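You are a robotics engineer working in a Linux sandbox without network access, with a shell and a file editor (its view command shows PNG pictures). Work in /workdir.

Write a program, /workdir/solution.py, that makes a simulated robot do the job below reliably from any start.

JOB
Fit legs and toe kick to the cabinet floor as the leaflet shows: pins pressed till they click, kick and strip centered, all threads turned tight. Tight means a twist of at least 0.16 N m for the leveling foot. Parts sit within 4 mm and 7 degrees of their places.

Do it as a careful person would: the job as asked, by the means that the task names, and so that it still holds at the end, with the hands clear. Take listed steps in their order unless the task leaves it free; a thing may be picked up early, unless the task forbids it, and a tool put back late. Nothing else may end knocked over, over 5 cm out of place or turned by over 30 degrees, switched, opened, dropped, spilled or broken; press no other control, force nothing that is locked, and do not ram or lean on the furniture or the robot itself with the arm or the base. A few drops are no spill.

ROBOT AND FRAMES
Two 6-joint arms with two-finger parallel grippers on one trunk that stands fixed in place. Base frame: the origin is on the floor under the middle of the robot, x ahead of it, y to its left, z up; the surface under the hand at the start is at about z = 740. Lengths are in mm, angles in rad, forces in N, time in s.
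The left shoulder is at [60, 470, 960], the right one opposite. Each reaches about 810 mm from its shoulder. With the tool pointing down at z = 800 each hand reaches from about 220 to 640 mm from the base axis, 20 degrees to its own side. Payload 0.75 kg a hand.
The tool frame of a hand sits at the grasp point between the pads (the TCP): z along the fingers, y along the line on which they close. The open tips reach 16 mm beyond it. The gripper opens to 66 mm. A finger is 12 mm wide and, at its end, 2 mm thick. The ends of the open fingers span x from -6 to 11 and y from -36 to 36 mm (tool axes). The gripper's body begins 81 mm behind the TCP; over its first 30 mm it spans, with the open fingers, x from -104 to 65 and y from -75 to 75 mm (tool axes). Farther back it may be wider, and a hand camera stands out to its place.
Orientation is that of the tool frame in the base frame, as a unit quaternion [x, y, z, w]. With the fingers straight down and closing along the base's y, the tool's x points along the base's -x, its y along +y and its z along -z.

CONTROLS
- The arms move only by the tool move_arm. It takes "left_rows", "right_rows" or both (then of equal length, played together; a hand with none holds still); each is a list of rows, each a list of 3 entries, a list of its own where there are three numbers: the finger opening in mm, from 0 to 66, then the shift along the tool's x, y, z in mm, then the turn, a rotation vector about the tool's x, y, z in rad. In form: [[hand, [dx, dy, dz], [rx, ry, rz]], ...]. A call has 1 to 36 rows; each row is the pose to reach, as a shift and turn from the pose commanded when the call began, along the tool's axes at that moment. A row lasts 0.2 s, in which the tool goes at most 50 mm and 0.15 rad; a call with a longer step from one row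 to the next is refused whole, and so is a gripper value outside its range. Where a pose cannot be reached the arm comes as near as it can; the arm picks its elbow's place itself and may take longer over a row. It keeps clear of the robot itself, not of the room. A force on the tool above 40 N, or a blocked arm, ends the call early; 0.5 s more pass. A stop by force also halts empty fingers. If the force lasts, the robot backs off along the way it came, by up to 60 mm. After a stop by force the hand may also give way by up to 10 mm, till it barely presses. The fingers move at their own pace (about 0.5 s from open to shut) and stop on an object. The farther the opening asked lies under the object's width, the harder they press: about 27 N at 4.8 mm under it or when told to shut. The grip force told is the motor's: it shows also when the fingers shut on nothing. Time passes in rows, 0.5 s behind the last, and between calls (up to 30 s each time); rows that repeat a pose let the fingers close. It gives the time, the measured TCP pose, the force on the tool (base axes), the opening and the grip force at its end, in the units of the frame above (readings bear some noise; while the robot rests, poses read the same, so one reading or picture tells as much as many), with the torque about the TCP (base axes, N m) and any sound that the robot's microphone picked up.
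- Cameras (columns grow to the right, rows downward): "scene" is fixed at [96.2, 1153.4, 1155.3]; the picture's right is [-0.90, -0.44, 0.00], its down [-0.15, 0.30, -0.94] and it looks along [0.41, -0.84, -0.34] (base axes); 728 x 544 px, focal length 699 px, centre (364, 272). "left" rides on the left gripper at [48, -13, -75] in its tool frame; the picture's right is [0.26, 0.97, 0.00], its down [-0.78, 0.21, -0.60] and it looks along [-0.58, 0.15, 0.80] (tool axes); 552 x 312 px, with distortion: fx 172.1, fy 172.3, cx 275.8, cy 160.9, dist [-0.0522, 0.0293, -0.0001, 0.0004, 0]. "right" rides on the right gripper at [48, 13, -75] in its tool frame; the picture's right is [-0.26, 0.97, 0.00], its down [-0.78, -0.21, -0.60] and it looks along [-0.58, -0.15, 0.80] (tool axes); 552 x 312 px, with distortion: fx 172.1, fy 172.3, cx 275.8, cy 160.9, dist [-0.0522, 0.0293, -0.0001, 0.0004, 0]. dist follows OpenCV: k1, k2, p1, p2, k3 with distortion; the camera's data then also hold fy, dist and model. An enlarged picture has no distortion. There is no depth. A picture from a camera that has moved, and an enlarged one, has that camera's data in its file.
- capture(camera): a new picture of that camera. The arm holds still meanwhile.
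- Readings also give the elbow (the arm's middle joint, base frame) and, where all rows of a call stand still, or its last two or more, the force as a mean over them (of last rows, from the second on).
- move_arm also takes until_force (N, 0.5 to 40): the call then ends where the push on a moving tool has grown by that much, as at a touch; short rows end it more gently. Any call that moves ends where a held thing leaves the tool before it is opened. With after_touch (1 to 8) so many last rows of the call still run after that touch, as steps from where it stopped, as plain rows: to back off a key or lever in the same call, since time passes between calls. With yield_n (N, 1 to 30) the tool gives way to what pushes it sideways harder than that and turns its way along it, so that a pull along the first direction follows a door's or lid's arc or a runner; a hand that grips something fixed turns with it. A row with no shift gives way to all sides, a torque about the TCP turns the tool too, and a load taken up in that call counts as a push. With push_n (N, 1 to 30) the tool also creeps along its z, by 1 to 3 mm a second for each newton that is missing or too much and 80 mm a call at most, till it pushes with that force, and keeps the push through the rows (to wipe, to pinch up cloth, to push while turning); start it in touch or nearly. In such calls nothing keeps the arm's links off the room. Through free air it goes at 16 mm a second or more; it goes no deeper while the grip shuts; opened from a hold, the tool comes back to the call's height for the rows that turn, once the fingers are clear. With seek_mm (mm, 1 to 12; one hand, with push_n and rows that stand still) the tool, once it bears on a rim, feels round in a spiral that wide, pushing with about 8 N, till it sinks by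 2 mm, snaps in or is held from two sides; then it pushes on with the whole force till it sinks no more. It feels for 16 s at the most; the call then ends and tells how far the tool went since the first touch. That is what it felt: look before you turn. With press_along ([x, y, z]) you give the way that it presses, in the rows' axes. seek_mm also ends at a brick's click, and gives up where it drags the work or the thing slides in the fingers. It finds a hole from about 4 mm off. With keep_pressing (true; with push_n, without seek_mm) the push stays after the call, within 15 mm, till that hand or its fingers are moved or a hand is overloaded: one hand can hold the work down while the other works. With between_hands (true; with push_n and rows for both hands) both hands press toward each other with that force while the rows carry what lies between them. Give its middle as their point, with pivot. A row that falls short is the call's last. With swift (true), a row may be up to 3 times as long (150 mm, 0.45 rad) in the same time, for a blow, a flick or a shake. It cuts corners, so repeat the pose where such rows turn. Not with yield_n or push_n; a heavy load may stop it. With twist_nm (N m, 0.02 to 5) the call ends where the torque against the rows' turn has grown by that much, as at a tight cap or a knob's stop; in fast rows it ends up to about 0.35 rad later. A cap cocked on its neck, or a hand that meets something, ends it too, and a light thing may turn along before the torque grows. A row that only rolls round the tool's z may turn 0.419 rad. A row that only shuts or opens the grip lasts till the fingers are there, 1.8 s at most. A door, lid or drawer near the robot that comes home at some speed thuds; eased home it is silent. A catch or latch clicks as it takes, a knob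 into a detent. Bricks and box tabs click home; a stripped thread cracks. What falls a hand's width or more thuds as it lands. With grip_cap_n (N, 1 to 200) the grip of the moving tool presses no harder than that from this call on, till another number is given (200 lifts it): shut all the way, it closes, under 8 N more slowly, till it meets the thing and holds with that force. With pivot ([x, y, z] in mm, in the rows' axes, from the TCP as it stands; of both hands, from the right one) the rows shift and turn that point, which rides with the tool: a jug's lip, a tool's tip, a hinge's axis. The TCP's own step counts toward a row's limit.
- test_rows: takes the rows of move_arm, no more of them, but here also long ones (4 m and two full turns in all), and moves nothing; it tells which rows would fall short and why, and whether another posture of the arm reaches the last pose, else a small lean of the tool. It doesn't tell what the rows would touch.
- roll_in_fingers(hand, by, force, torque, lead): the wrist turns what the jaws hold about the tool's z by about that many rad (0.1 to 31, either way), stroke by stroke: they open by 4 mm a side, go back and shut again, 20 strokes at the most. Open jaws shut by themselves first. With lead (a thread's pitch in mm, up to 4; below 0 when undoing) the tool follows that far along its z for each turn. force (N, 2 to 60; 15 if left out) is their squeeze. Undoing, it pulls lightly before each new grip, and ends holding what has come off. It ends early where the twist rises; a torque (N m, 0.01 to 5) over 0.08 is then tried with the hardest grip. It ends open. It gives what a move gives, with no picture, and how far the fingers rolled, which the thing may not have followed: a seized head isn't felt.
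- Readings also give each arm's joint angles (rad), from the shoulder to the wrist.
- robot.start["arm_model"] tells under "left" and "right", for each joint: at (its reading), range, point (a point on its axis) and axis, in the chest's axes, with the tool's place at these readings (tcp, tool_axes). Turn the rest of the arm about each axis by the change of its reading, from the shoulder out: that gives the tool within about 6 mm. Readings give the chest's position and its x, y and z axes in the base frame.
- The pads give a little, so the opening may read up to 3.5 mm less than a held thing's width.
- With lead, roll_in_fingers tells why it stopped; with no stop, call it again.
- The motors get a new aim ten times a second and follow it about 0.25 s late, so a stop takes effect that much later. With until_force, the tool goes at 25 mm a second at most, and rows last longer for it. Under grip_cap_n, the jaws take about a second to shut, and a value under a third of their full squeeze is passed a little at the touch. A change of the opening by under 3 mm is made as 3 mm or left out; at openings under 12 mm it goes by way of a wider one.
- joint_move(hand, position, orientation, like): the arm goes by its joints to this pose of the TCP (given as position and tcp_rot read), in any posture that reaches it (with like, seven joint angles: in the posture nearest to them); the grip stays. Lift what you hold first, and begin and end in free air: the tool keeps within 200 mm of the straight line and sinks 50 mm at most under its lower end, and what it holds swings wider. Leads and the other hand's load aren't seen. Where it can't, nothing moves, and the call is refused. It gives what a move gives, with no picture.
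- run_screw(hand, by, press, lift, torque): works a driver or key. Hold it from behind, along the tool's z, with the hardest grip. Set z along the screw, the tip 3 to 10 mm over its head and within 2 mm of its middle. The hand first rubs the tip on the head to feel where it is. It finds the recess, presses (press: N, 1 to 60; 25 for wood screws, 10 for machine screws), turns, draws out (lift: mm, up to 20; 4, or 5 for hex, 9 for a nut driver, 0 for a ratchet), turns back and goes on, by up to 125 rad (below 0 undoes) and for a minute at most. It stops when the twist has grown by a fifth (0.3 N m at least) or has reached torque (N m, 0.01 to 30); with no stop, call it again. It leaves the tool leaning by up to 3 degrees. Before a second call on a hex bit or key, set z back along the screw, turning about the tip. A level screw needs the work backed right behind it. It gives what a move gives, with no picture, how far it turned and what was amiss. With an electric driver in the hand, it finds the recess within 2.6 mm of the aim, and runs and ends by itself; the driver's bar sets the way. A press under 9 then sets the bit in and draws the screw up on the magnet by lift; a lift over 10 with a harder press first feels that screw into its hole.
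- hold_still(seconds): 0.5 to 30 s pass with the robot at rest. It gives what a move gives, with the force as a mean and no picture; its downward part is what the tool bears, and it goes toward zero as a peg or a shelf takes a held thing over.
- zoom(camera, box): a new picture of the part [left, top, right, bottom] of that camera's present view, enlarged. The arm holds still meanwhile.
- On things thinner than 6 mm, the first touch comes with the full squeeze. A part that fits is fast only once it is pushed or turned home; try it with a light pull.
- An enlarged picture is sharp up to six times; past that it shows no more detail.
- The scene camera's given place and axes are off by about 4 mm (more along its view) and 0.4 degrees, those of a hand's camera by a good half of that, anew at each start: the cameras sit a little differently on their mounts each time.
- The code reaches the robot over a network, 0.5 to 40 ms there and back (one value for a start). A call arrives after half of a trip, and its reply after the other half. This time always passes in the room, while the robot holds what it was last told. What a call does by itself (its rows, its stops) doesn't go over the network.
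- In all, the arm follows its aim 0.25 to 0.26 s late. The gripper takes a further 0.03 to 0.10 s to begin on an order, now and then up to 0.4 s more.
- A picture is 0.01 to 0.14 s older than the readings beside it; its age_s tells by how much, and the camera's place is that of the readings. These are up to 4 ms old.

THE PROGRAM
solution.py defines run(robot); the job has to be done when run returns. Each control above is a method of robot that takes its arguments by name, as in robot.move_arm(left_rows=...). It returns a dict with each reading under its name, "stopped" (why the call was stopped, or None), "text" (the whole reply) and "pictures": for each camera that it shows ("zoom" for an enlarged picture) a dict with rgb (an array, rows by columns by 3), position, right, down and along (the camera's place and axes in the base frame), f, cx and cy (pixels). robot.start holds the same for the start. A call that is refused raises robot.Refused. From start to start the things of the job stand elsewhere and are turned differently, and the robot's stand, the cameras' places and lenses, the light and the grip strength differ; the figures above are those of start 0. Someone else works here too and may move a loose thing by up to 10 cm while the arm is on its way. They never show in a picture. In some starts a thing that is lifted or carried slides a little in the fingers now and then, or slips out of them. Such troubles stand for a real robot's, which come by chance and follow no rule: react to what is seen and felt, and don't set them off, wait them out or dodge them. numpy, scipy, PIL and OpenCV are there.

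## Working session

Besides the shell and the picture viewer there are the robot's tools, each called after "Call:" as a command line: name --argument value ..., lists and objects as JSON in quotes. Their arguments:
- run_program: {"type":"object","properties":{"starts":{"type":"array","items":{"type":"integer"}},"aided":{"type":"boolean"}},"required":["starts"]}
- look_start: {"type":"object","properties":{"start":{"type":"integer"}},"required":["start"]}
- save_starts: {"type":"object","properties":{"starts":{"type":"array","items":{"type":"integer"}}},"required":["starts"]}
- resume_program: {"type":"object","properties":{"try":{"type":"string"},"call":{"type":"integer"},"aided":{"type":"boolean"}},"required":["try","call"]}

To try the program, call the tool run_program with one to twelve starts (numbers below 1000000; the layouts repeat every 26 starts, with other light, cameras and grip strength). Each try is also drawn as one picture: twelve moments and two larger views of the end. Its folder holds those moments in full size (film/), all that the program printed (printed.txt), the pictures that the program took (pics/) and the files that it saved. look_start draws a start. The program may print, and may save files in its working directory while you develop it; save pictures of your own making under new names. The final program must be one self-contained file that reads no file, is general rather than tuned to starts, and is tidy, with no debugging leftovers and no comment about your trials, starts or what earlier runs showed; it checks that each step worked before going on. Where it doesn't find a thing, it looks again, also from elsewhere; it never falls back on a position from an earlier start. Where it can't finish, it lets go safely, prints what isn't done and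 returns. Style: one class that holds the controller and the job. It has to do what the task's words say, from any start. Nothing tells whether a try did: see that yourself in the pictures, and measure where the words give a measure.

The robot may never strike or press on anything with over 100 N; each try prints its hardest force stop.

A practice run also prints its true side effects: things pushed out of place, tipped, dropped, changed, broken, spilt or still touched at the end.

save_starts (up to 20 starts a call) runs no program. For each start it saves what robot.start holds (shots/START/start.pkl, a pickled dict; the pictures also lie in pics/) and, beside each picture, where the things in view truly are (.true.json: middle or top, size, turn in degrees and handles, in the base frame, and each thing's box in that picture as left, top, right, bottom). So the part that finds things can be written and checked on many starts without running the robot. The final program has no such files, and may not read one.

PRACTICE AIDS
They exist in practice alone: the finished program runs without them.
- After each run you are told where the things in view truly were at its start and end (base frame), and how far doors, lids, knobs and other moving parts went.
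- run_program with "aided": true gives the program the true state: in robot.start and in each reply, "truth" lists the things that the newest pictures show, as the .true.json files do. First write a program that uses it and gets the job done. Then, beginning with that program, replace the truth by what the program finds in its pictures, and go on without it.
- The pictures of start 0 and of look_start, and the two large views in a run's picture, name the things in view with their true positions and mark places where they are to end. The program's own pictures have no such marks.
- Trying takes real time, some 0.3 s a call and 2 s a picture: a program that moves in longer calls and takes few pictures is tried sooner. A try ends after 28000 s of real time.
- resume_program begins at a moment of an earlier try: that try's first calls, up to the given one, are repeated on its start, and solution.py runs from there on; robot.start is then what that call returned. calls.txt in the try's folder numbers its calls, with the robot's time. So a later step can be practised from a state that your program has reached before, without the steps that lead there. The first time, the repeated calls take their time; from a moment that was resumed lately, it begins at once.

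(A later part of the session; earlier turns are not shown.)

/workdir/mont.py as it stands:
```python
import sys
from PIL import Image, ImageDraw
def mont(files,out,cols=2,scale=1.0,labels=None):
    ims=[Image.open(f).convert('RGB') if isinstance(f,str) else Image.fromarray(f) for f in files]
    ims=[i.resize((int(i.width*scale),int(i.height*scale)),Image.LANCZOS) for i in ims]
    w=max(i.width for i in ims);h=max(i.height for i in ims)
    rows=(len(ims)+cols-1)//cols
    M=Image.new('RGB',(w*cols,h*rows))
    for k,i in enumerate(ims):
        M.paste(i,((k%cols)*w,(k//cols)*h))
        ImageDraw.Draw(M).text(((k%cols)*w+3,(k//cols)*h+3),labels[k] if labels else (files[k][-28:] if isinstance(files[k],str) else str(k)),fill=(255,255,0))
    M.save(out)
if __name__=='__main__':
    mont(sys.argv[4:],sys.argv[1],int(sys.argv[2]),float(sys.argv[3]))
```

```bash
cd /workdir; for R in $(ls -d runs/* | tail -4); do echo $R; ls -l --time-style=full-iso $R/solution.py $R/log.txt | cut -c30-70; cat $R/log.txt | cut -c1-150 | tail -14; done
```

```text
runs/011_start0
9 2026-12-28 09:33:10.324457546 +0000 run
2 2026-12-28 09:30:38.567357504 +0000 run
[   151] clock 79.5 panel [414.3 202.5 758. ] -93.76911085603525
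[   151] left [-0.8  1.3  0.1  1.   0.  -1.9 -0.4 -0.  -0.3  0.2  0.   0.1  0.  -0.1 -0.1 -0.   0.   0. ] [-4.9 -3.1  2.3]
[   151] right [-0.4  0.   0.9  1.1 -1.5  2.8  0.1 -0.   0.  -0.2  0.5  0.1 -0.  -0.1  0.   0.  -0.  -0. ] [-4.8  1.3  1. ]
[   151] left [ 1.6 -0.3  0.2  0.4  1.8  0. ]
[   151] left [ 1.  -1.2 -0.3  1.5  1.7 -1. ]
[   151] left [3.6 1.  1.  0.2 3.5 1.5]
[   151] left [-1.1 -1.7  1.4  1.7 -1.7  0.2]
[   151] left [-3.9 -0.6 -0.1  2.3 -4.6  0.4]
[   151] left [ 0.4 -1.2  0.1  1.8  1.4 -0. ]
[   151] right [ 0.6  1.1  0.2 -1.3  1.2  0.1]
[   151] right [ 1.7 -0.9 -0.   0.3  1.3 -0.6]
[   151] right [-1.2  0.6  0.6 -0.  -1.9 -1.5]
[   151] right [-3.2  0.6  0.3 -2.5 -4.5  0. ]
[   151] right [ 0.5  1.3  0.7 -1.8  1.5  0. ]
runs/011_start10
8 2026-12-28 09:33:01.888457143 +0000 run
2 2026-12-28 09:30:37.359941785 +0000 run
[   144] clock 75.8 panel [400.2 164.3 758. ] -89.2107843169589
[   144] left [-1.   0.6  0.2  1.   0.3 -5.1  0.1 -0.1 -0.2  0.3  0.1  0.1  0.  -0.1 -0.  -0.  -0.  -0. ] [-5.2  2.  -2. ]
[   144] right [ 1.   0.9 -0.4 -4.  -0.1  2.6  0.5 -0.1  0.1 -0.1  0.3  0.1 -0.  -0.  -0.1  0.  -0.  -0. ] [-3.4 -0.8 -4. ]
[   144] left [ 0.5  0.2  0.  -0.3  0.6 -0.1]
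[   144] left [ 1.2 -0.8 -0.1  0.9  1.8 -0. ]
[   144] left [ 2.5  1.2  0.3 -0.3  2.8  0.3]
[   144] left [-0.8 -1.2  0.7  1.6 -1.2  0.5]
[   144] left [-4.1 -0.9 -0.   1.8 -5.9 -0.2]
[   144] left [ 0.3 -1.2 -0.1  2.1  1.1  0.1]
[   144] right [ 0.8  1.1  0.9 -1.8  1.2 -0.6]
[   144] right [ 2.8 -2.6  0.2  1.2  2.1 -0.1]
[   144] right [-1.6  1.   0.7 -1.  -2.5 -0.6]
[   144] right [-6.1  0.4 -0.9 -1.3 -6.3  0.2]
[   144] right [ 0.7  1.3  0.6 -1.9  1.4  0.1]
runs/011_start2
8 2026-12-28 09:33:12.180457635 +0000 run
2 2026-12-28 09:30:39.286706446 +0000 run
[   152] clock 78.6 panel [422.3 106.1 758. ] -89.6176126407199
[   152] left [ 0.1  1.5 -0.6 -3.9  1.4 -0.1  0.5 -0.1 -0.2  0.2  0.1  0.1  0.  -0.1 -0.1 -0.  -0.  -0. ] [ 0.4 -0.2 -1.1]
[   152] right [-0.1  0.7 -0.4  0.3 -2.3 -2.8  0.4 -0.1 -0.2 -0.1  0.3  0.1 -0.  -0.  -0.   0.  -0.  -0. ] [-4.7 -2.9  1.4]
[   152] left [ 1.6  0.7 -0.   0.1  1.9 -0. ]
[   152] left [ 1.1 -0.2 -0.  -0.   1.  -0.2]
[   152] left [1.8 1.3 0.4 0.1 0.9 0.2]
[   152] left [-1.4 -1.2  0.4  1.2 -2.2  0.7]
[   152] left [-4.8 -1.3 -0.   1.6 -5.2 -0.1]
[   152] left [ 0.2 -0.8  0.3  0.7  1.4  0.1]
[   152] right [ 0.7  0.8  0.5 -1.6  1.   0.3]
[   152] right [ 4.1 -2.3  0.8  1.   3.1 -0.5]
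[   152] right [-1.7  1.6  0.8 -1.6 -2.8 -0.8]
[   152] right [-6.1  0.  -1.2 -1.  -5.8  0.2]
[   152] right [ 0.6  1.9  0.5 -2.1  1.3 -0.6]
runs/011_start5
9 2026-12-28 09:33:05.324457307 +0000 run
2 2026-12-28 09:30:40.243758292 +0000 run
[   144] clock 75.8 panel [397.1  95.3 758. ] -92.01778907856333
[   144] left [-0.8  0.5  0.5 -0.7 -0.1 -0.2  0.   0.  -0.5 -0.1  0.   0.1  0.  -0.1 -0.   0.  -0.   0. ] [-3.3  1.5 -0.4]
[   144] right [-0.7  0.3 -0.   3.8 -2.7 -2.1  0.  -0.  -0.2 -0.2  0.7  0.1  0.  -0.1 -0.1  0.  -0.  -0. ] [-4.6  2.4  0.2]
[   144] left [ 1.7 -0.5  0.1  1.1  2.8 -0.2]
[   144] left [ 1.6 -1.4  0.2  1.9  2.6 -0.5]
[   144] left [2.3 0.6 0.3 0.5 0.  1.5]
[   144] left [-3.  -2.5  1.1  3.8 -5.1  1.6]
[   144] left [-5.  -1.2 -0.1  3.  -7.4  0.4]
[   144] left [ 1.4 -1.5  0.4  2.5  3.  -0.3]
[   144] right [ 0.5  2.4  0.6 -3.   0.8 -0.3]
[   144] right [ 3.8 -0.3  0.6  0.5  2.1 -2.1]
[   144] right [-2.1  1.6  1.4 -2.1 -3.2 -1.5]
[   144] right [-5.3 -0.4 -0.9 -1.6 -6.9 -0.3]
[   144] right [ 1.   3.3  0.6 -6.9  1.4  2.6]
```

```bash
cd /workdir && ls && wc -l src/*.py && cat build.sh dbg.py dv.py exp.py
```

```text
__pycache__
build.sh
calib1.py
calib2.py
dbg.py
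devlib.py
dims.py
dv.py
exp.py
fing.py
fing2.py
fric.py
mont.py
pics
runs
shots
solution.py
src
start0
tmp
  196 src/a_geom.py
  129 src/b_model.py
  146 src/c_vis.py
  173 src/f_arm.py
  149 src/g_look.py
  793 total
#!/bin/bash
# usage: build.sh [experiment file]   (no argument: the final program)
cd /workdir
if [ -n "$1" ]; then cat src/[a-y]_*.py dbg.py $1 > solution.py; else cat src/[a-z]_*.py > solution.py; fi
python3 -m py_compile solution.py && rm -rf __pycache__/solution*


import pickle, time, os, traceback
np.set_printoptions(suppress=True,precision=1,linewidth=220)
_t0=time.time();_log=open('log.txt','a')
def log(*a):
    print(f'[{time.time()-_t0:6.0f}]',*a,file=_log,flush=True)
def slim(v): return dict(rgb=np.clip(v.raw,0,255).astype(np.uint8),f=v.f,cx=v.centre[0]+.5,cy=v.centre[1]+.5,T=v.T,tool=v.tool,hand=v.hand,q=v.q,width=v.width)
_mv=make_view
def make_view(p,T,screens=()):
    v=_mv(p,T,screens);v.raw=p['rgb'];return v
# dev helpers: load source modules, draw overlays
import glob,pickle,json,sys,os
for f in sorted(glob.glob('/workdir/src/[a-e]_*.py')): exec(compile(open(f).read(),f,'exec'))
np.set_printoptions(suppress=True,precision=2,linewidth=200)
from mont import mont
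def camT(p): return frame(p['position'],Rotation.from_matrix(np.array([p['right'],p['down'],p['along']]).T).as_matrix())
def loadpic(f):
    p=json.load(open(f[:-4]+'.json'));p['rgb']=cv2.imread(f)[...,::-1].copy();return p
def draw(view,items,scale=1,gamma=.7,screens=()):
    im=(255*(np.clip(view.rgb,0,255)/255)**gamma).astype(np.uint8)
    im=cv2.resize(im,None,fx=scale,fy=scale,interpolation=cv2.INTER_CUBIC)
    for it in items:
        s,T=it[:2];col=it[2] if len(it)>2 else (0,255,0)
        P,n,w=visible_edges(view,s,T,screens)
        for (u,v) in (project(view,P)[0]+.5)*scale-.5: cv2.circle(im,(int(u*16),int(v*16)),12,col,-1,cv2.LINE_AA,4)
    return im
def run(robot):
    j=CabinetBase(robot)
    f=j.sight_panel
    def sp(v):
        ok=f(v);log('sight',v.hand,ok,np.degrees(j.arms[v.hand].error[:6]));return ok
    j.sight_panel=sp
    views=j.survey()
    log('clock',j.arms['right'].reply['clock'],'panel',j.panel.T[:3,3],np.degrees(heading(j.panel.T)))
    for h,a in j.arms.items(): log(h,np.degrees(a.error),(a.mount-a.given_mount)[:3,3])
    for h,q,seen,w in j.sightings: log(h,gap(j.pose_at(h,q)@j.arms[h].mount,j.panel.T@inv(seen))*[1,1,1,573,573,573])
    pickle.dump(dict(views=[slim(v) for v in views],panel=j.panel.T,arms={h:{k:v for k,v in vars(a).items() if k not in('reply',)} for h,a in j.arms.items()},sightings=j.sightings),open('survey.pkl','wb'))
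```

```bash
cd /workdir && cat src/a_geom.py src/b_model.py
```

```text
"""Fit legs, clips, feet, toe kick and sealing strip to a cabinet floor panel with two arms."""
from functools import lru_cache
from types import SimpleNamespace as Record

import cv2
import numpy as np
from scipy.optimize import least_squares
from scipy.spatial import ConvexHull
from scipy.spatial.transform import Rotation

PI = np.pi
DEG = PI / 180
EX, EY, EZ = np.eye(3)


# ---------------------------------------------------------------- rigid frames

def turn(vector):
    return cv2.Rodrigues(np.asarray(vector, float))[0]


def rotvec(R):
    return Rotation.from_matrix(R[:3, :3]).as_rotvec()


def frame(p=(0, 0, 0), R=None):
    T = np.eye(4)
    T[:3, 3] = p
    if R is not None:
        T[:3, :3] = R
    return T


def inv(T):
    return frame(-T[:3, 3] @ T[:3, :3], T[:3, :3].T)


def apply(T, P):
    return np.asarray(P) @ T[:3, :3].T + T[:3, 3]


def moved(T, shift):
    return frame(T[:3, 3] + shift, T[:3, :3])


def nudged(T, x):
    """T shifted by x[:3] and turned about its origin by x[3:], both in the outer axes."""
    return frame(T[:3, 3] + x[:3], turn(x[3:]) @ T[:3, :3])


def gap(A, B):
    """The nudge that takes B to A."""
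    return np.r_[A[:3, 3] - B[:3, 3], rotvec(A[:3, :3] @ B[:3, :3].T)]


def unit(v):
    v = np.asarray(v, float)
    return v / np.maximum(np.linalg.norm(v, axis=-1, keepdims=True), 1e-9)


def norm(v):
    return float(np.linalg.norm(v))


def skew(v):
    return np.cross(np.eye(3), v)


def angle_between(a, b):
    return float(np.arccos(np.clip(unit(a) @ unit(b), -1, 1)))


def aligning(a, b):
    """The least rotation that takes direction a to direction b."""
    return turn(unit(np.cross(a, b)) * angle_between(a, b))


def heading(T):
    return float(np.arctan2(T[1, 0], T[0, 0]))


def upright(T, z):
    """T set level at height z."""
    return frame([*T[:2, 3], z], turn(EZ * heading(T)))


def spread(mm, degrees, axes=np.eye(3), lever=(0, 0, 0)):
    """Covariance of a nudge, given along axes, with the turns about a point at lever from the origin."""
    M = np.kron(np.eye(2), axes)
    M[:3, 3:] = skew(lever) @ axes
    sigma = np.r_[np.broadcast_to(mm, 3), np.broadcast_to(degrees, 3) * DEG]
    return M @ np.diag(sigma ** 2) @ M.T


# ---------------------------------------------------------------- shapes

def shape(boxes=(), rods=(), wedges=(), rings=(), patches=(), step=1.5):
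    """Convex solids with sampled edges.

    boxes: x0, x1, y0, y1, z0, z1, edge radius. rods: x, y, z0, z1, radius, edge radius.
    wedges: two level rectangles x0, x1, y0, y1, z. rings: x, y, z, radius of a bore.
    patches: x0, x1, y0, y1, z of a label.
    """
    corners, edges = [], []

    def line(a, b, n1, n2, bevel, flat=False):
        count = max(1, round(norm(b - a) / step))
        for t in (np.arange(count) + .5) / count:
            edges.append([*(a + t * (b - a)), *unit(b - a), *n1, *n2, bevel, flat])

    def circle(x, y, z, radius, n1, side, bevel, flat=False):
        for a in np.linspace(0, 2 * PI, max(14, round(2 * PI * radius / step)), endpoint=False):
            out = np.array([np.cos(a), np.sin(a), 0])
            edges.append([*([x, y, z] + radius * out), *np.cross(EZ, out), *n1, *(side * out), bevel, flat])

    def face_normal(grid, axis, side):
        face = grid.take(side, axis)
        normal = unit(np.cross(face[1, 1] - face[0, 0], face[1, 0] - face[0, 1]))
        return normal * np.sign(normal @ (face.mean((0, 1)) - grid.mean((0, 1, 2))))

    for low, high, bevel in [((*b[:4], b[4]), (*b[:4], b[5]), b[6]) for b in boxes] + [(*w, 0) for w in wedges]:
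        grid = np.array([[[[r[i], r[2 + j], r[4]] for r in (low, high)] for j in (0, 1)] for i in (0, 1)], float)
        corners.append(grid.reshape(8, 3))
        for i, j in ((0, 1), (0, 2), (1, 2)):
            for si, sj in np.ndindex(2, 2):
                line(*grid.take(sj, j).take(si, i), face_normal(grid, i, si), face_normal(grid, j, sj), bevel)
    for x, y, z0, z1, radius, bevel in rods:
        a = np.linspace(0, 2 * PI, 16, endpoint=False)
        corners.append(np.array([[x + radius * np.cos(t), y + radius * np.sin(t), z] for t in a for z in (z0, z1)]))
        circle(x, y, z0, radius, -EZ, 1, bevel)
        circle(x, y, z1, radius, EZ, 1, bevel)
    for x, y, z, radius in rings:
        circle(x, y, z, radius, EZ, 0, 0, True)
    for x0, x1, y0, y1, z in patches:
        loop = np.array([[x0, y0, z], [x1, y0, z], [x1, y1, z], [x0, y1, z]], float)
        for a, b in zip(loop, np.roll(loop, 1, 0)):
            line(a, b, EZ, 0 * EZ, 0, True)
    planes = [np.unique(ConvexHull(c).equations.round(5), axis=0) for c in corners]
    points = np.vstack(corners)
    s = Record(corners=corners, planes=np.vstack(planes), first=np.cumsum([0] + [len(p) for p in planes[:-1]]),
               rods=rods, step=step, low=points.min(0), high=points.max(0), edges=np.reshape(edges, (-1, 14)))
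    s.middle, s.radius = (s.low + s.high) / 2, norm(s.high - s.low) / 2
    p, n1, n2 = s.edges[:, :3], s.edges[:, 6:9], s.edges[:, 9:12]
    filled = sum(distance(s, p + .3 * (a * n1 + b * n2)) < 0 for a in (-1, 1) for b in (-1, 1))
    s.edges[filled != 1, 12] = 0
    s.edges[filled == 3, 6:12] = 0
    s.edges = s.edges[(filled % 2 == 1) | (s.edges[:, 13] > 0)]
    return s


def distance(s, P):
    """Lower bound of the distance from points to a shape; below zero inside it."""
    return np.maximum.reduceat(P @ s.planes[:, :3].T + s.planes[:, 3], s.first, axis=1).min(1)


def hidden(s, P, eye, skin=.25):
    """Which points the shape hides from the eye (all in the shape's frame)."""
    height = P @ s.planes[:, :3].T + s.planes[:, 3] + skin
    rate = (eye - P) @ s.planes[:, :3].T
    t = -height / np.where(abs(rate) < 1e-9, 1e-9, rate)
    enter = np.maximum.reduceat(np.where(rate <= -1e-9, t, 0), s.first, axis=1)
    leave = np.minimum.reduceat(np.where(rate > -1e-9, t, 1), s.first, axis=1)
    return (np.maximum(enter, 0) < np.minimum(leave, 1)).any(1)


def outline(s, eye):
    """Points, tangents and weights of the edges that a shape shows to an eye in its own frame."""
    e = s.edges
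    P, D, n1, n2, bevel = e[:, :3], e[:, 3:6], e[:, 6:9], e[:, 9:12], e[:, 12:13]
    ray = unit(eye - P)
    f1, f2 = (n1 * ray).sum(1), (n2 * ray).sum(1)
    rim = f1 * f2 < 0
    side = unit(np.cross(D, ray))
    side *= np.sign((side * (n1 + n2)).sum(1))[:, None]
    P = P + bevel * (np.where(rim[:, None], side, unit(n1 + n2)) - n1 - n2)
    front = (np.maximum(f1, f2) > .02) | ~n1.any(1)
    weight = np.where(rim | (e[:, 13] > 0), 1, np.where(n1.any(1) & (e[:, 12] < .6), .5, .25))
    test, P, D, weight = [e[front, :3]], [P[front]], [D[front]], [weight[front]]
    for x, y, z0, z1, radius, bevel in s.rods:
        away = eye[:2] - [x, y]
        if norm(away) > 1.05 * radius:
            z = np.arange(z0 + bevel + .5, z1 - bevel, s.step)
            for a in np.arctan2(away[1], away[0]) + np.arccos(radius / norm(away)) * np.array([-1, 1]):
                P.append(np.c_[np.tile([x + radius * np.cos(a), y + radius * np.sin(a)], (len(z), 1)), z])
                test.append(P[-1])
                D.append(np.tile(EZ, (len(z), 1)))
                weight.append(np.ones(len(z)))
    seen = ~hidden(s, np.vstack(test), eye)
    return np.vstack(P)[seen], np.vstack(D)[seen], np.concatenate(weight)[seen]


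def tube(outer, inner, z0, z1, bevel=0):
    """The four walls of a square tube, by its half widths."""
    return [(-outer, outer, inner, outer, z0, z1, bevel), (-outer, outer, -outer, -inner, z0, z1, bevel),
            (inner, outer, -inner, inner, z0, z1, bevel), (-outer, -inner, -inner, inner, z0, z1, bevel)]


# ---------------------------------------------------------------- the things of the job

TABLE = 740.
PANEL_TOP = TABLE + 18
CORNERS = [(x, y) for y in (55, -85) for x in (-150, 150)]
KICK_LINE, KICK_BOTTOM = 89.85, 29.2
BORES = [(side * x, row + y, 0, 3.9) for side in (-1, 1) for row in (55, -85)
         for x, y in ((162, 13), (162, -13), (124, 0), (106, 0))]
SHAPES = {
    'panel': shape([(-190, 190, -125, 125, -18, 0, 0)], rings=BORES, step=2.5,
                   patches=[(-65, 65, 53, 71, 0), (-55, 55, -40, 0, 0)]),
    'socket': shape([(-21, 56, -21, 21, 0, 4, .3), *tube(18.45, 14.45, 4, 26, .3)], rings=[(44, 0, 4, 4.6)],
                    rods=[(x, y, -9, 0, 3.4, .9) for x, y in ((-12, 13), (-12, -13), (26, 0))]),
    'pin': shape(rods=[(0, 0, 0, 14, 8, 1.5), (0, 0, -14.3, 0, 3.5, 1.9)], step=1),
    'leg': shape([(-14, 14, -14, 14, 0, 90, 1)], [(0, 0, 90, 102, 4.4, .5)]),
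    'clip': shape([*tube(18.5, 14.45, 0, 24, .3), (-14, 14, 18.5, 28.5, 0, 28, .7),
                   (-14, 14, 28.5, 41.2, 0, 3.2, .2), (-14, 14, 41.2, 45.8, 0, 28, .7)]),
    'foot': shape(rods=[(0, 0, 0, 16.3, 16.6, 0), (0, 0, 16.3, 24, 23, 1)]),
    'kick': shape([(-190, 190, -6, 6, 0, 80, 1)], step=3),
    'strip': shape([(-190, 190, -9.6, 9.6, 12, 16, .9), (-190, 190, 6.5, 9.6, 0, 12, .9),
                    (-190, 190, -9.6, -6.5, 0, 12, .9)], step=3),
    'block': shape([(-100, 100, -18, 18, 0, 20, 0)], rings=[(x, 0, 20, 4.2) for x in (-75, -25, 25, 75)], step=2.5),
    'stand': shape([(-80, 80, -17, 17, 0, 6, 0), (-80, 80, -17, -6.5, 6, 18, 0), (-80, 80, 6.5, 17, 6, 18, 0)], step=3),
    'leaflet': shape([(0, 3, -206, 206, 0, 295, 0)], step=4),
    'platform': shape([(-300, 172, -700, 700, 0, 835, 0)], [(60, y, 835, 990, 95, 0) for y in (-470, 470)], step=200),
}
LEAFLET_LEAN = turn(EY * 30 * DEG)


@lru_cache(None)
def fingers(opening, grow=0.):
    """Both fingers in the tool frame, thickened by grow."""
    def level(side, x0, x1, thick, z):
        return (x0 - grow, x1 + grow, *sorted(side * np.array([opening / 2, opening / 2 + thick + grow])), z)
    return shape(wedges=[w for side in (-1, 1) for w in (
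        (level(side, -22, 22, 25, -50), level(side, -5, 5, 2, 16 + grow)),
        (level(side, -26, 30, 30, -80), level(side, -22, 30, 27, -42)))], step=7)


def finger_tips(opening):
    tips = shape(wedges=[((-11, 12, *sorted(side * (opening / 2 + np.array([.8, 11.5]))), -14),
                          (-5, 5, *sorted(side * (opening / 2 + np.array([0, 1.7]))), 16)) for side in (-1, 1)], step=1)
    tips.edges = tips.edges[tips.edges[:, 2] > -6]
    return tips


def skin_points(s, spacing):
    """Points spread over the edges and faces of a shape."""
    points = [s.edges[:, :3], *s.corners]
    for c in s.corners:
        a, b = c[np.array(np.triu_indices(len(c), 1))[:, ::1 if len(c) == 8 else 5]]
        points += [a + t * (b - a) for t in np.linspace(0, 1, 2 + int(np.ptp(c, axis=0).max() / spacing))]
    points = np.vstack(points)
    return points[np.unique(np.round(points / spacing), axis=0, return_index=True)[1]]


@lru_cache(None)
def hand_points(opening):
    body = shape([(-30, 30, -77, 77, -108, -76, 0), (-115, -30, -25, 25, -140, -92, 0),
                  (30, 65, -30, 30, -105, -68, 0), (-35, 35, -35, 35, -230, -108, 0)], step=14)
    jaws = fingers(opening)
    return np.vstack([skin_points(body, 16), *body.corners, skin_points(jaws, 7), *jaws.corners])


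@lru_cache(None)
def part_points(kind):
    s = SHAPES[kind]
    return np.vstack([skin_points(s, 7 if s.radius < 100 else 12), *s.corners])


# ---------------------------------------------------------------- arm kinematics

SIDE = {'left': 1, 'right': -1}
UPPER_ARM, FOREARM, HAND, ELBOW_SET = np.hypot(300, 59.55), 300., 199.8, np.arctan2(59.55, 300)
LOWEST_JOINTS = np.array([-2., -1.2, .33, -2.3, .25, -2.9])
HIGHEST_JOINTS = np.array([2., 1.17, 3., 2.3, 2.1, 2.9])
MIDDLE_JOINTS = np.array([.6, .4, 1.5, 0, 1.2, .5])


def shoulder(hand):
    return np.array([60., 470. * SIDE[hand], 960.])


def chain(hand, q):
    """Tool pose, joint axes and points on them, for joint angles q."""
    mirror = -SIDE[hand]
    base = turn(EZ * mirror * q[0])
    arm = base @ turn(EY * (q[1] + q[2] - PI / 2))
    rolled = arm @ turn(EX * mirror * q[3])
    R = rolled @ turn(EY * q[4]) @ turn(EX * mirror * q[5]) @ turn(EY * PI / 2)
    root = shoulder(hand)
    elbow = root + base @ [np.sin(q[1] + ELBOW_SET), 0, np.cos(q[1] + ELBOW_SET)] * UPPER_ARM
    wrist = elbow + arm[:, 0] * FOREARM
    axes = np.array([mirror * EZ, base[:, 1], base[:, 1], mirror * arm[:, 0], rolled[:, 1], mirror * R[:, 2]])
    return frame(wrist + R[:, 2] * HAND, R), axes, np.array([root, root, elbow, wrist, wrist, wrist])


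def forward(hand, q):
    return chain(hand, q)[0]


def inverse(hand, T):
    """Joint angles for a tool pose with the elbow up; beyond reach the arm is left stretched."""
    mirror = -SIDE[hand]
    w = T[:3, 3] - T[:3, 2] * HAND - shoulder(hand)
    d = min(norm(w), UPPER_ARM + FOREARM - 1e-6)
    swing = np.arctan2(w[1], w[0])
    rise = np.arccos(np.clip((UPPER_ARM ** 2 + d * d - FOREARM ** 2) / (2 * UPPER_ARM * d), -1, 1))
    bend = np.arccos(np.clip((d * d - UPPER_ARM ** 2 - FOREARM ** 2) / (2 * UPPER_ARM * FOREARM), -1, 1))
    q1, q2 = np.arctan2(norm(w[:2]), w[2]) - rise - ELBOW_SET, bend + ELBOW_SET
    M = (turn(EZ * swing) @ turn(EY * (q1 + q2 - PI / 2))).T @ T[:3, :3] @ turn(-EY * PI / 2)
    return np.array([mirror * swing, q1, q2, mirror * np.arctan2(M[1, 0], -M[2, 0]),
                     np.arccos(np.clip(M[0, 0], -1, 1)), mirror * np.arctan2(M[0, 1], M[0, 2])])


def joint_error(hand, q, error):
    """True minus read joint angles; error holds offsets, gains and sag under the arm's weight."""
    T, axes, points = chain(hand, q)
    masses = ((points[1] + points[2]) / 2, (points[2] + points[3]) / 2, T[:3, 3] - 120 * T[:3, 2])
    load = sum(((c - points)[:, ::-1][:, 1:] * axes[:, :2] * [-1, 1]).sum(1) * (np.arange(6) <= last)
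               for c, last in zip(masses, (1, 2, 4))) / 110
    return error[:6] + error[6:12] * (q - MIDDLE_JOINTS) + error[12:18] * load


def pointing(yaw, tilt=0., roll=0.):
    """Tool axes: fingers down, turned by yaw, their tips swung forward by tilt and to the left by roll."""
    return turn(EZ * yaw) @ turn(-EY * tilt) @ turn(EX * roll) @ np.diag([-1., 1, -1])
```

```bash
cd /workdir && cat src/c_vis.py src/f_arm.py
```

```text
# ---------------------------------------------------------------- pictures

def make_view(picture, T, screens=()):
    """A picture with its camera pose; screens are (shape, pose) pairs that may stand in the way."""
    rgb = np.asarray(picture['rgb'], np.float32)
    smooth = cv2.GaussianBlur(rgb, (0, 0), .7)
    gx, gy = (cv2.Sobel(smooth, -1, *d, scale=1 / 8) for d in ((1, 0), (0, 1)))
    grain = float(np.median(np.sqrt((gx ** 2 + gy ** 2).mean(2))))
    return Record(rgb=smooth, gx=gx, gy=gy, grain=max(grain, .3), T=T, f=picture['f'], screens=list(screens),
                  centre=np.array([picture['cx'], picture['cy']]) - .5, size=np.array(rgb.shape[1::-1]), ridges=None)


def project(view, P):
    Y = (P - view.T[:3, 3]) @ view.T[:3, :3]
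    depth = np.maximum(Y[..., 2:], 1.)
    return Y[..., :2] / depth * view.f + view.centre, depth[..., 0]


def on_plane(view, uv, z):
    """Where the rays through pixels meet a level plane."""
    uv = np.asarray(uv, float)
    ray = np.concatenate([(uv - view.centre) / view.f, np.ones_like(uv[..., :1])], -1) @ view.T[:3, :3].T
    return view.T[:3, 3] + ray * ((z - view.T[2, 3]) / np.minimum(ray[..., 2:], -1e-3))


def in_picture(view, uv, margin=3):
    return ((uv > margin) & (uv < view.size - 1 - margin)).all(-1)


def sample(image, uv):
    uv = uv.astype(np.float32)
    return cv2.remap(image, uv[..., 0], uv[..., 1], cv2.INTER_LINEAR, borderMode=cv2.BORDER_REPLICATE)


def unscreened(view, P, screens=()):
    free = np.ones(len(P), bool)
    for s, T in [*view.screens, *screens]:
        back = inv(T)
        free &= ~hidden(s, apply(back, P), apply(back, view.T[:3, 3]))
    return free


def visible_edges(view, s, T, screens=()):
    """Edge points of a posed shape in view: world points, pixel normals and weights."""
    P, D, weight = outline(s, apply(inv(T), view.T[:3, 3]))
    P, D = apply(T, P), D @ T[:3, :3].T
    uv, depth = project(view, P)
    along = project(view, P + .1 * D)[0] - uv
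    length = np.linalg.norm(along, axis=1) * 10
    keep = in_picture(view, uv) & (depth > 20)
    keep[keep] = unscreened(view, P[keep], screens)
    weight = weight * np.minimum(1, length * s.step / 2) * np.minimum(1, 2 * length * depth / view.f)
    return P[keep], unit(along[keep])[:, ::-1] * [1, -1], weight[keep]


def edge_peaks(view, uv, normal, reach):
    """Along each normal: the offsets and strengths (0 to 1) of the edges that cross it."""
    offsets = np.arange(-reach - 1, reach + 2, dtype=float)
    line = uv[:, None] + offsets[:, None] * normal[:, None]
    tangent = (normal[:, ::-1] * [1, -1])[:, None]
    gx, gy = (sum(sample(g, line + t * tangent) for t in (-1.2, 0, 1.2)) / 3 for g in (view.gx, view.gy))
    nx, ny = normal[:, None, :1], normal[:, None, 1:]
    across = np.sqrt(((gx * nx + gy * ny) ** 2).mean(2))
    astray = np.sqrt(((gx * ny - gy * nx) ** 2).mean(2))
    a, b, c = across[:, :-2], across[:, 1:-1], across[:, 2:]
    peak = (b > a) & (b >= c) & (astray[:, 1:-1] < .45 * b)
    sharp = np.maximum(b - .8 * np.minimum(np.roll(across, 3, 1), np.roll(across, -3, 1))[:, 1:-1], 0)
    fine = np.clip(.5 * (a - c) / np.minimum(a - 2 * b + c, -1e-6), -.5, .5)
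    return offsets[1:-1] + fine, peak * sharp ** 2 / (sharp ** 2 + (2 * view.grain) ** 2)


def fit(s, T0, prior, views, screens=(), blur=4., start=None):
    """The pose near T0 (covariance prior) that lays the shape's edges on those of the pictures.

    blur is how many pixels the start may be off. The result also tells the share of the edges
    that were found (score), how much of them was in view (seen) and the covariance (cov).
    """
    T, stiff = T0 if start is None else start, np.linalg.inv(prior)
    result = Record(T=T, score=0., seen=0., cov=prior, info=0 * stiff)
    for sigma in [*np.geomspace(max(blur, .8), .8, 2 + int(2 * np.log2(max(blur, 1)))), .7]:
        found = []
        for view in views:
            P, normal, weight = visible_edges(view, s, T, screens)
            if len(P):
                uv = project(view, P)[0]
                found.append((view, apply(inv(T), P), normal, weight, uv,
                              *edge_peaks(view, uv, normal, int(2.5 * sigma + 1))))
        if not found:
            return result
        for _ in range(3):
            H, g, hit, total = np.zeros((6, 6)), np.zeros(6), 0, 0
            for view, local, normal, weight, uv0, offset, strength in found:
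                P = apply(T, local)
                uv, depth = project(view, P)
                miss = offset - ((uv - uv0) * normal).sum(1)[:, None]
                like = strength * np.exp(-.5 * (miss / sigma) ** 2)
                mass = like.sum(1)
                pull = np.c_[normal * view.f, -((uv - view.centre) * normal).sum(1)] / depth[:, None] @ view.T[:3, :3].T
                J = np.c_[pull, np.cross(P - T[:3, 3], pull)]
                w = weight ** 2 * mass / (mass + .15) / (2 * sigma ** 2 + 1)
                H += J.T @ (J * w[:, None])
                g += J.T @ (w * (like * miss).sum(1) / (mass + 1e-9))
                hit += weight @ (strength * np.exp(-.5 * (miss / 1.2) ** 2)).max(1)
                total += weight.sum()
            T = nudged(T, np.linalg.solve(H + stiff, g - stiff @ gap(T, T0)))
        result = Record(T=T, score=hit / max(total, 1e-6), seen=total, cov=np.linalg.inv(H + stiff), info=H)
    return result


def ridges(view):
    """Eight maps, one for each edge direction, of how near a clear edge lies."""
    if view.ridges is None:
        xx, xy, yy = ((a * b).mean(2) for a, b in ((view.gx, view.gx), (view.gx, view.gy), (view.gy, view.gy)))
        size, angle = np.sqrt(xx + yy), .5 * np.arctan2(2 * xy, xx - yy)
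        normal = np.stack([np.cos(angle), np.sin(angle)], -1)
        grid = np.stack(np.meshgrid(*map(np.arange, view.size)), -1)
        near = [sample(size, grid + k * normal) for k in (-1, 1, -3, 3)]
        sharp = np.maximum(size - .8 * np.minimum(*near[2:]), 0) * (size >= np.maximum(*near[:2]))
        strength = sharp ** 2 / (sharp ** 2 + (3 * view.grain) ** 2)
        maps = [(strength * np.maximum(np.cos(2 * (angle - k * PI / 8)), 0) ** 3).astype(np.float32) for k in range(8)]
        view.ridges = {0: np.array(maps)}
    return view.ridges


def soft_ridges(view, radius):
    maps = ridges(view)
    if radius not in maps:
        soft = [cv2.GaussianBlur(m, (0, 0), radius) * 2.5 * radius for m in maps[0]]
        maps[radius] = np.minimum(np.array(soft), 1)
    return maps[radius]


def vote(view, s, T, shifts, grid, screens=(), most=90):
    """For each shift of the posed shape, the share of its edges near edges of the picture; and their weight."""
    P, normal, weight = visible_edges(view, s, T, screens)
    if weight.sum() < 4:
        return np.zeros(len(shifts)), 0.
    total, pick = weight.sum(), np.linspace(0, len(P) - 1, min(most, len(P))).astype(int)
    P, normal, weight = P[pick], normal[pick], weight[pick]
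    uv, depth = project(view, P + shifts[:, None])
    maps = soft_ridges(view, int(np.clip(round(.5 * grid * view.f / np.median(depth)), 1, 6)))
    u, v = np.moveaxis(np.clip(np.rint(uv), 0, view.size - 1).astype(int), -1, 0)
    direction = np.rint(np.arctan2(normal[:, 1], normal[:, 0]) * 8 / PI).astype(int) % 8
    return (maps[direction, v, u] * in_picture(view, uv, 0)) @ weight / weight.sum(), total


class Trouble(Exception):
    """A step did not go as planned."""


class CabinetBase:
    """Controls both arms and does the job."""

    def __init__(self, robot):
        self.robot = robot
        self.arms = {hand: Record(error=np.zeros(18), opening=66., held=None) for hand in SIDE}
        self.things = [Record(kind='platform', T=frame(), fitted=False)]
        self.panel = None
        self.sightings = []
        self.note(robot.start)
        for hand, arm in self.arms.items():
            picture = robot.start['pictures'][hand]
            axes = Rotation.from_matrix(np.transpose([picture['right'], picture['down'], picture['along']]))
            arm.lens = Record(f=picture['f'], centre=np.array([picture['cx'], picture['cy']]),
                              size=np.array(picture['rgb'].shape[1::-1]))
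            arm.given_mount = inv(arm.read) @ frame(picture['position'], axes.as_matrix())
            arm.mount = arm.finger_mount = arm.given_mount
            arm.command = arm.read

    # ------------------------------------------------------------ readings

    def note(self, reply):
        for hand, arm in self.arms.items():
            if hand + '_position' in reply:
                q = np.delete(reply[hand + '_joint angles'], 2)
                arm.read = frame(reply[hand + '_position'], forward(hand, q)[:3, :3])
                arm.q = inverse(hand, arm.read)
                arm.width = reply[hand + '_opening']
                arm.force = np.array(reply.get(hand + '_mean force', reply[hand + '_force']))
                arm.torque = np.array(reply[hand + '_wrist_torque'])
        return reply

    def pose_at(self, hand, q):
        """Where the tool truly is at read joint angles q."""
        return forward(hand, q + joint_error(hand, q, self.arms[hand].error))

    def tool(self, hand):
        return self.pose_at(hand, self.arms[hand].q)

    def joints_for(self, hand, T, slack=0.):
        """Joint readings that put the tool truly at T, or None where the arm can't."""
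        true = inverse(hand, T)
        if ((true < LOWEST_JOINTS - .12) | (true > HIGHEST_JOINTS + .12)).any():
            return None
        error = self.arms[hand].error
        q = true - joint_error(hand, true - error[:6], error)
        inside = (q > LOWEST_JOINTS - slack).all() and (q < HIGHEST_JOINTS + slack).all()
        return q if inside and true[2] > LOWEST_JOINTS[2] - slack else None

    # ------------------------------------------------------------ free space

    def clearance(self, points, skip=()):
        """How far points stay from the table and the known things, up to 40 mm."""
        least = min(40., points[:, 2].min() - TABLE)
        low, high = points.min(0) - least, points.max(0) + least
        carried = [arm.held.thing for arm in self.arms.values() if arm.held]
        for thing in self.things:
            s = SHAPES[thing.kind]
            middle = apply(thing.T, s.middle)
            reach = abs(thing.T[:3, :3]) @ (s.high - s.middle)
            if (middle + reach < low).any() or (middle - reach > high).any():
                continue
            near = points[(abs(points - middle) < reach + max(least, 0)).all(1)]
            if len(near) and not any(thing is other for other in (*skip, *carried)):
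                least = min(least, distance(s, apply(inv(thing.T), near)).min())
        return least

    def bulk(self, hand, opening=None, held=True):
        """Points of the hand and what it holds, in the tool frame."""
        arm = self.arms[hand]
        points = hand_points(2 * int(np.ceil((max(arm.opening, arm.width) if opening is None else opening) / 2)))
        if held and arm.held:
            points = np.vstack([points, apply(arm.held.T, part_points(arm.held.thing.kind))])
        return points

    def line(self, hand, A, B, step=25.):
        """Joint path on which the tool goes straight from A to B, or None."""
        way = gap(B, A)
        count = int(max(1, np.ceil(norm(way[:3]) / step), np.ceil(norm(way[3:]) / .12)))
        path = [self.joints_for(hand, nudged(A, way * k / count), .06) for k in range(1, count + 1)]
        return None if any(q is None for q in path) else path

    def raised(self, hand, T, height):
        """Joint path from T up to a height, drawing in where the arm is too short for that."""
        if height <= T[2, 3]:
            return []
        inward = unit((shoulder(hand) - T[:3, 3] + T[:3, 2] * HAND) * [1, 1, 0])
        for pull in (0, 15, 30, 60, 100, -40):
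            path = self.line(hand, T, moved(T, EZ * (height - T[2, 3]) + inward * pull))
            if path:
                return path
        return None

    def route(self, hand, goal, skip=()):
        """The lowest joint path to a tool pose that keeps clear of everything, or None."""
        start, q_start, q_goal = self.tool(hand), self.arms[hand].q, self.joints_for(hand, goal, .06)
        if q_goal is None:
            return None
        points = self.bulk(hand)
        ends = [(T[:3, 3], self.clearance(apply(T, points), skip) - 1.5) for T in (start, goal)]
        low = min(start[2, 3], goal[2, 3])
        for height in low + np.array([0, 25, 50, 80, 110, 150, 190, 240, 300]):
            up, down = self.raised(hand, start, height), self.raised(hand, goal, height)
            if up is None or down is None:
                continue
            a, b = [q_start, *up][-1], [q_goal, *down][-1]
            way = gap(forward(hand, b), forward(hand, a))
            count = int(max(1, norm(way[:3]) / 22, abs(b - a).sum() / .22))
            path = [*up, *(a + (b - a) * k / count for k in range(1, count + 1)), *[q_goal, *down][-2::-1]]
            for q in path:
                T = self.pose_at(hand, q)
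                need = min(16, *(max(free, 0) + .05 * norm(T[:3, 3] - p) for p, free in ends))
                if self.clearance(apply(T, points), skip) < need:
                    break
            else:
                return path
        return None

    # ------------------------------------------------------------ motion

    def send(self, hand, poses, **options):
        """Command poses (as the motors read them), one a row; tells whether the call ran through."""
        arm = self.arms[hand]
        steps = [inv(arm.command) @ T for T in poses]
        rows = [[float(arm.opening), s[:3, 3].tolist(), rotvec(s).tolist()] for s in steps]
        reply = self.note(self.robot.move_arm(**{hand + '_rows': rows}, **options))
        whole = not reply['stopped'] and 'out of reach' not in reply['text']
        arm.command = poses[-1] if whole and 'push_n' not in options else arm.read
        arm.reply = reply
        return whole

    def follow(self, hand, path, pace=1., **options):
        """Run along a joint path, starting and ending gently."""
        arm = self.arms[hand]
        knots = np.array([inverse(hand, arm.command), *path])
        poses = [forward(hand, q) for q in knots]
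        ways = np.array([gap(b, a) for a, b in zip(poses, poses[1:])])
        cost = np.maximum(np.linalg.norm(ways[:, :3], axis=1) / 44, np.linalg.norm(ways[:, 3:], axis=1) / .12)
        cost = np.r_[0, np.cumsum(np.maximum(cost, abs(np.diff(knots, axis=0)).max(1) / .2) + 1e-6)] / pace
        speeds = np.ones(int(np.ceil(cost[-1] + .9)))
        speeds[[0, -1]] = .55
        marks = np.cumsum(speeds) / speeds.sum() * cost[-1]
        rows = [forward(hand, [np.interp(m, cost, j) for j in knots.T]) for m in marks]
        while rows:
            turned = [norm(rotvec(inv(arm.command) @ T)) for T in rows[:36]]
            count = next((k for k, a in enumerate(turned) if a > 1.7), len(turned))
            if not self.send(hand, rows[:count], **options):
                return False
            rows = rows[count:]
        return True

    def travel(self, hand, goal, skip=(), pace=1.):
        path = self.route(hand, goal, skip)
        if path is None:
            raise Trouble('no free way for the %s hand' % hand)
        if not self.follow(hand, path, pace):
            raise Trouble('the %s hand was stopped on its way' % hand)

    def set_fingers(self, hand, opening, **options):
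        arm = self.arms[hand]
        arm.opening = float(np.clip(opening, 0, 66))
        self.send(hand, [arm.command], **options)

    def park(self, hand):
        goal = frame([300, 520 * SIDE[hand], 1010], pointing(0))
        if norm(self.tool(hand)[:3, 3] - goal[:3, 3]) > 30:
            self.travel(hand, goal)
```

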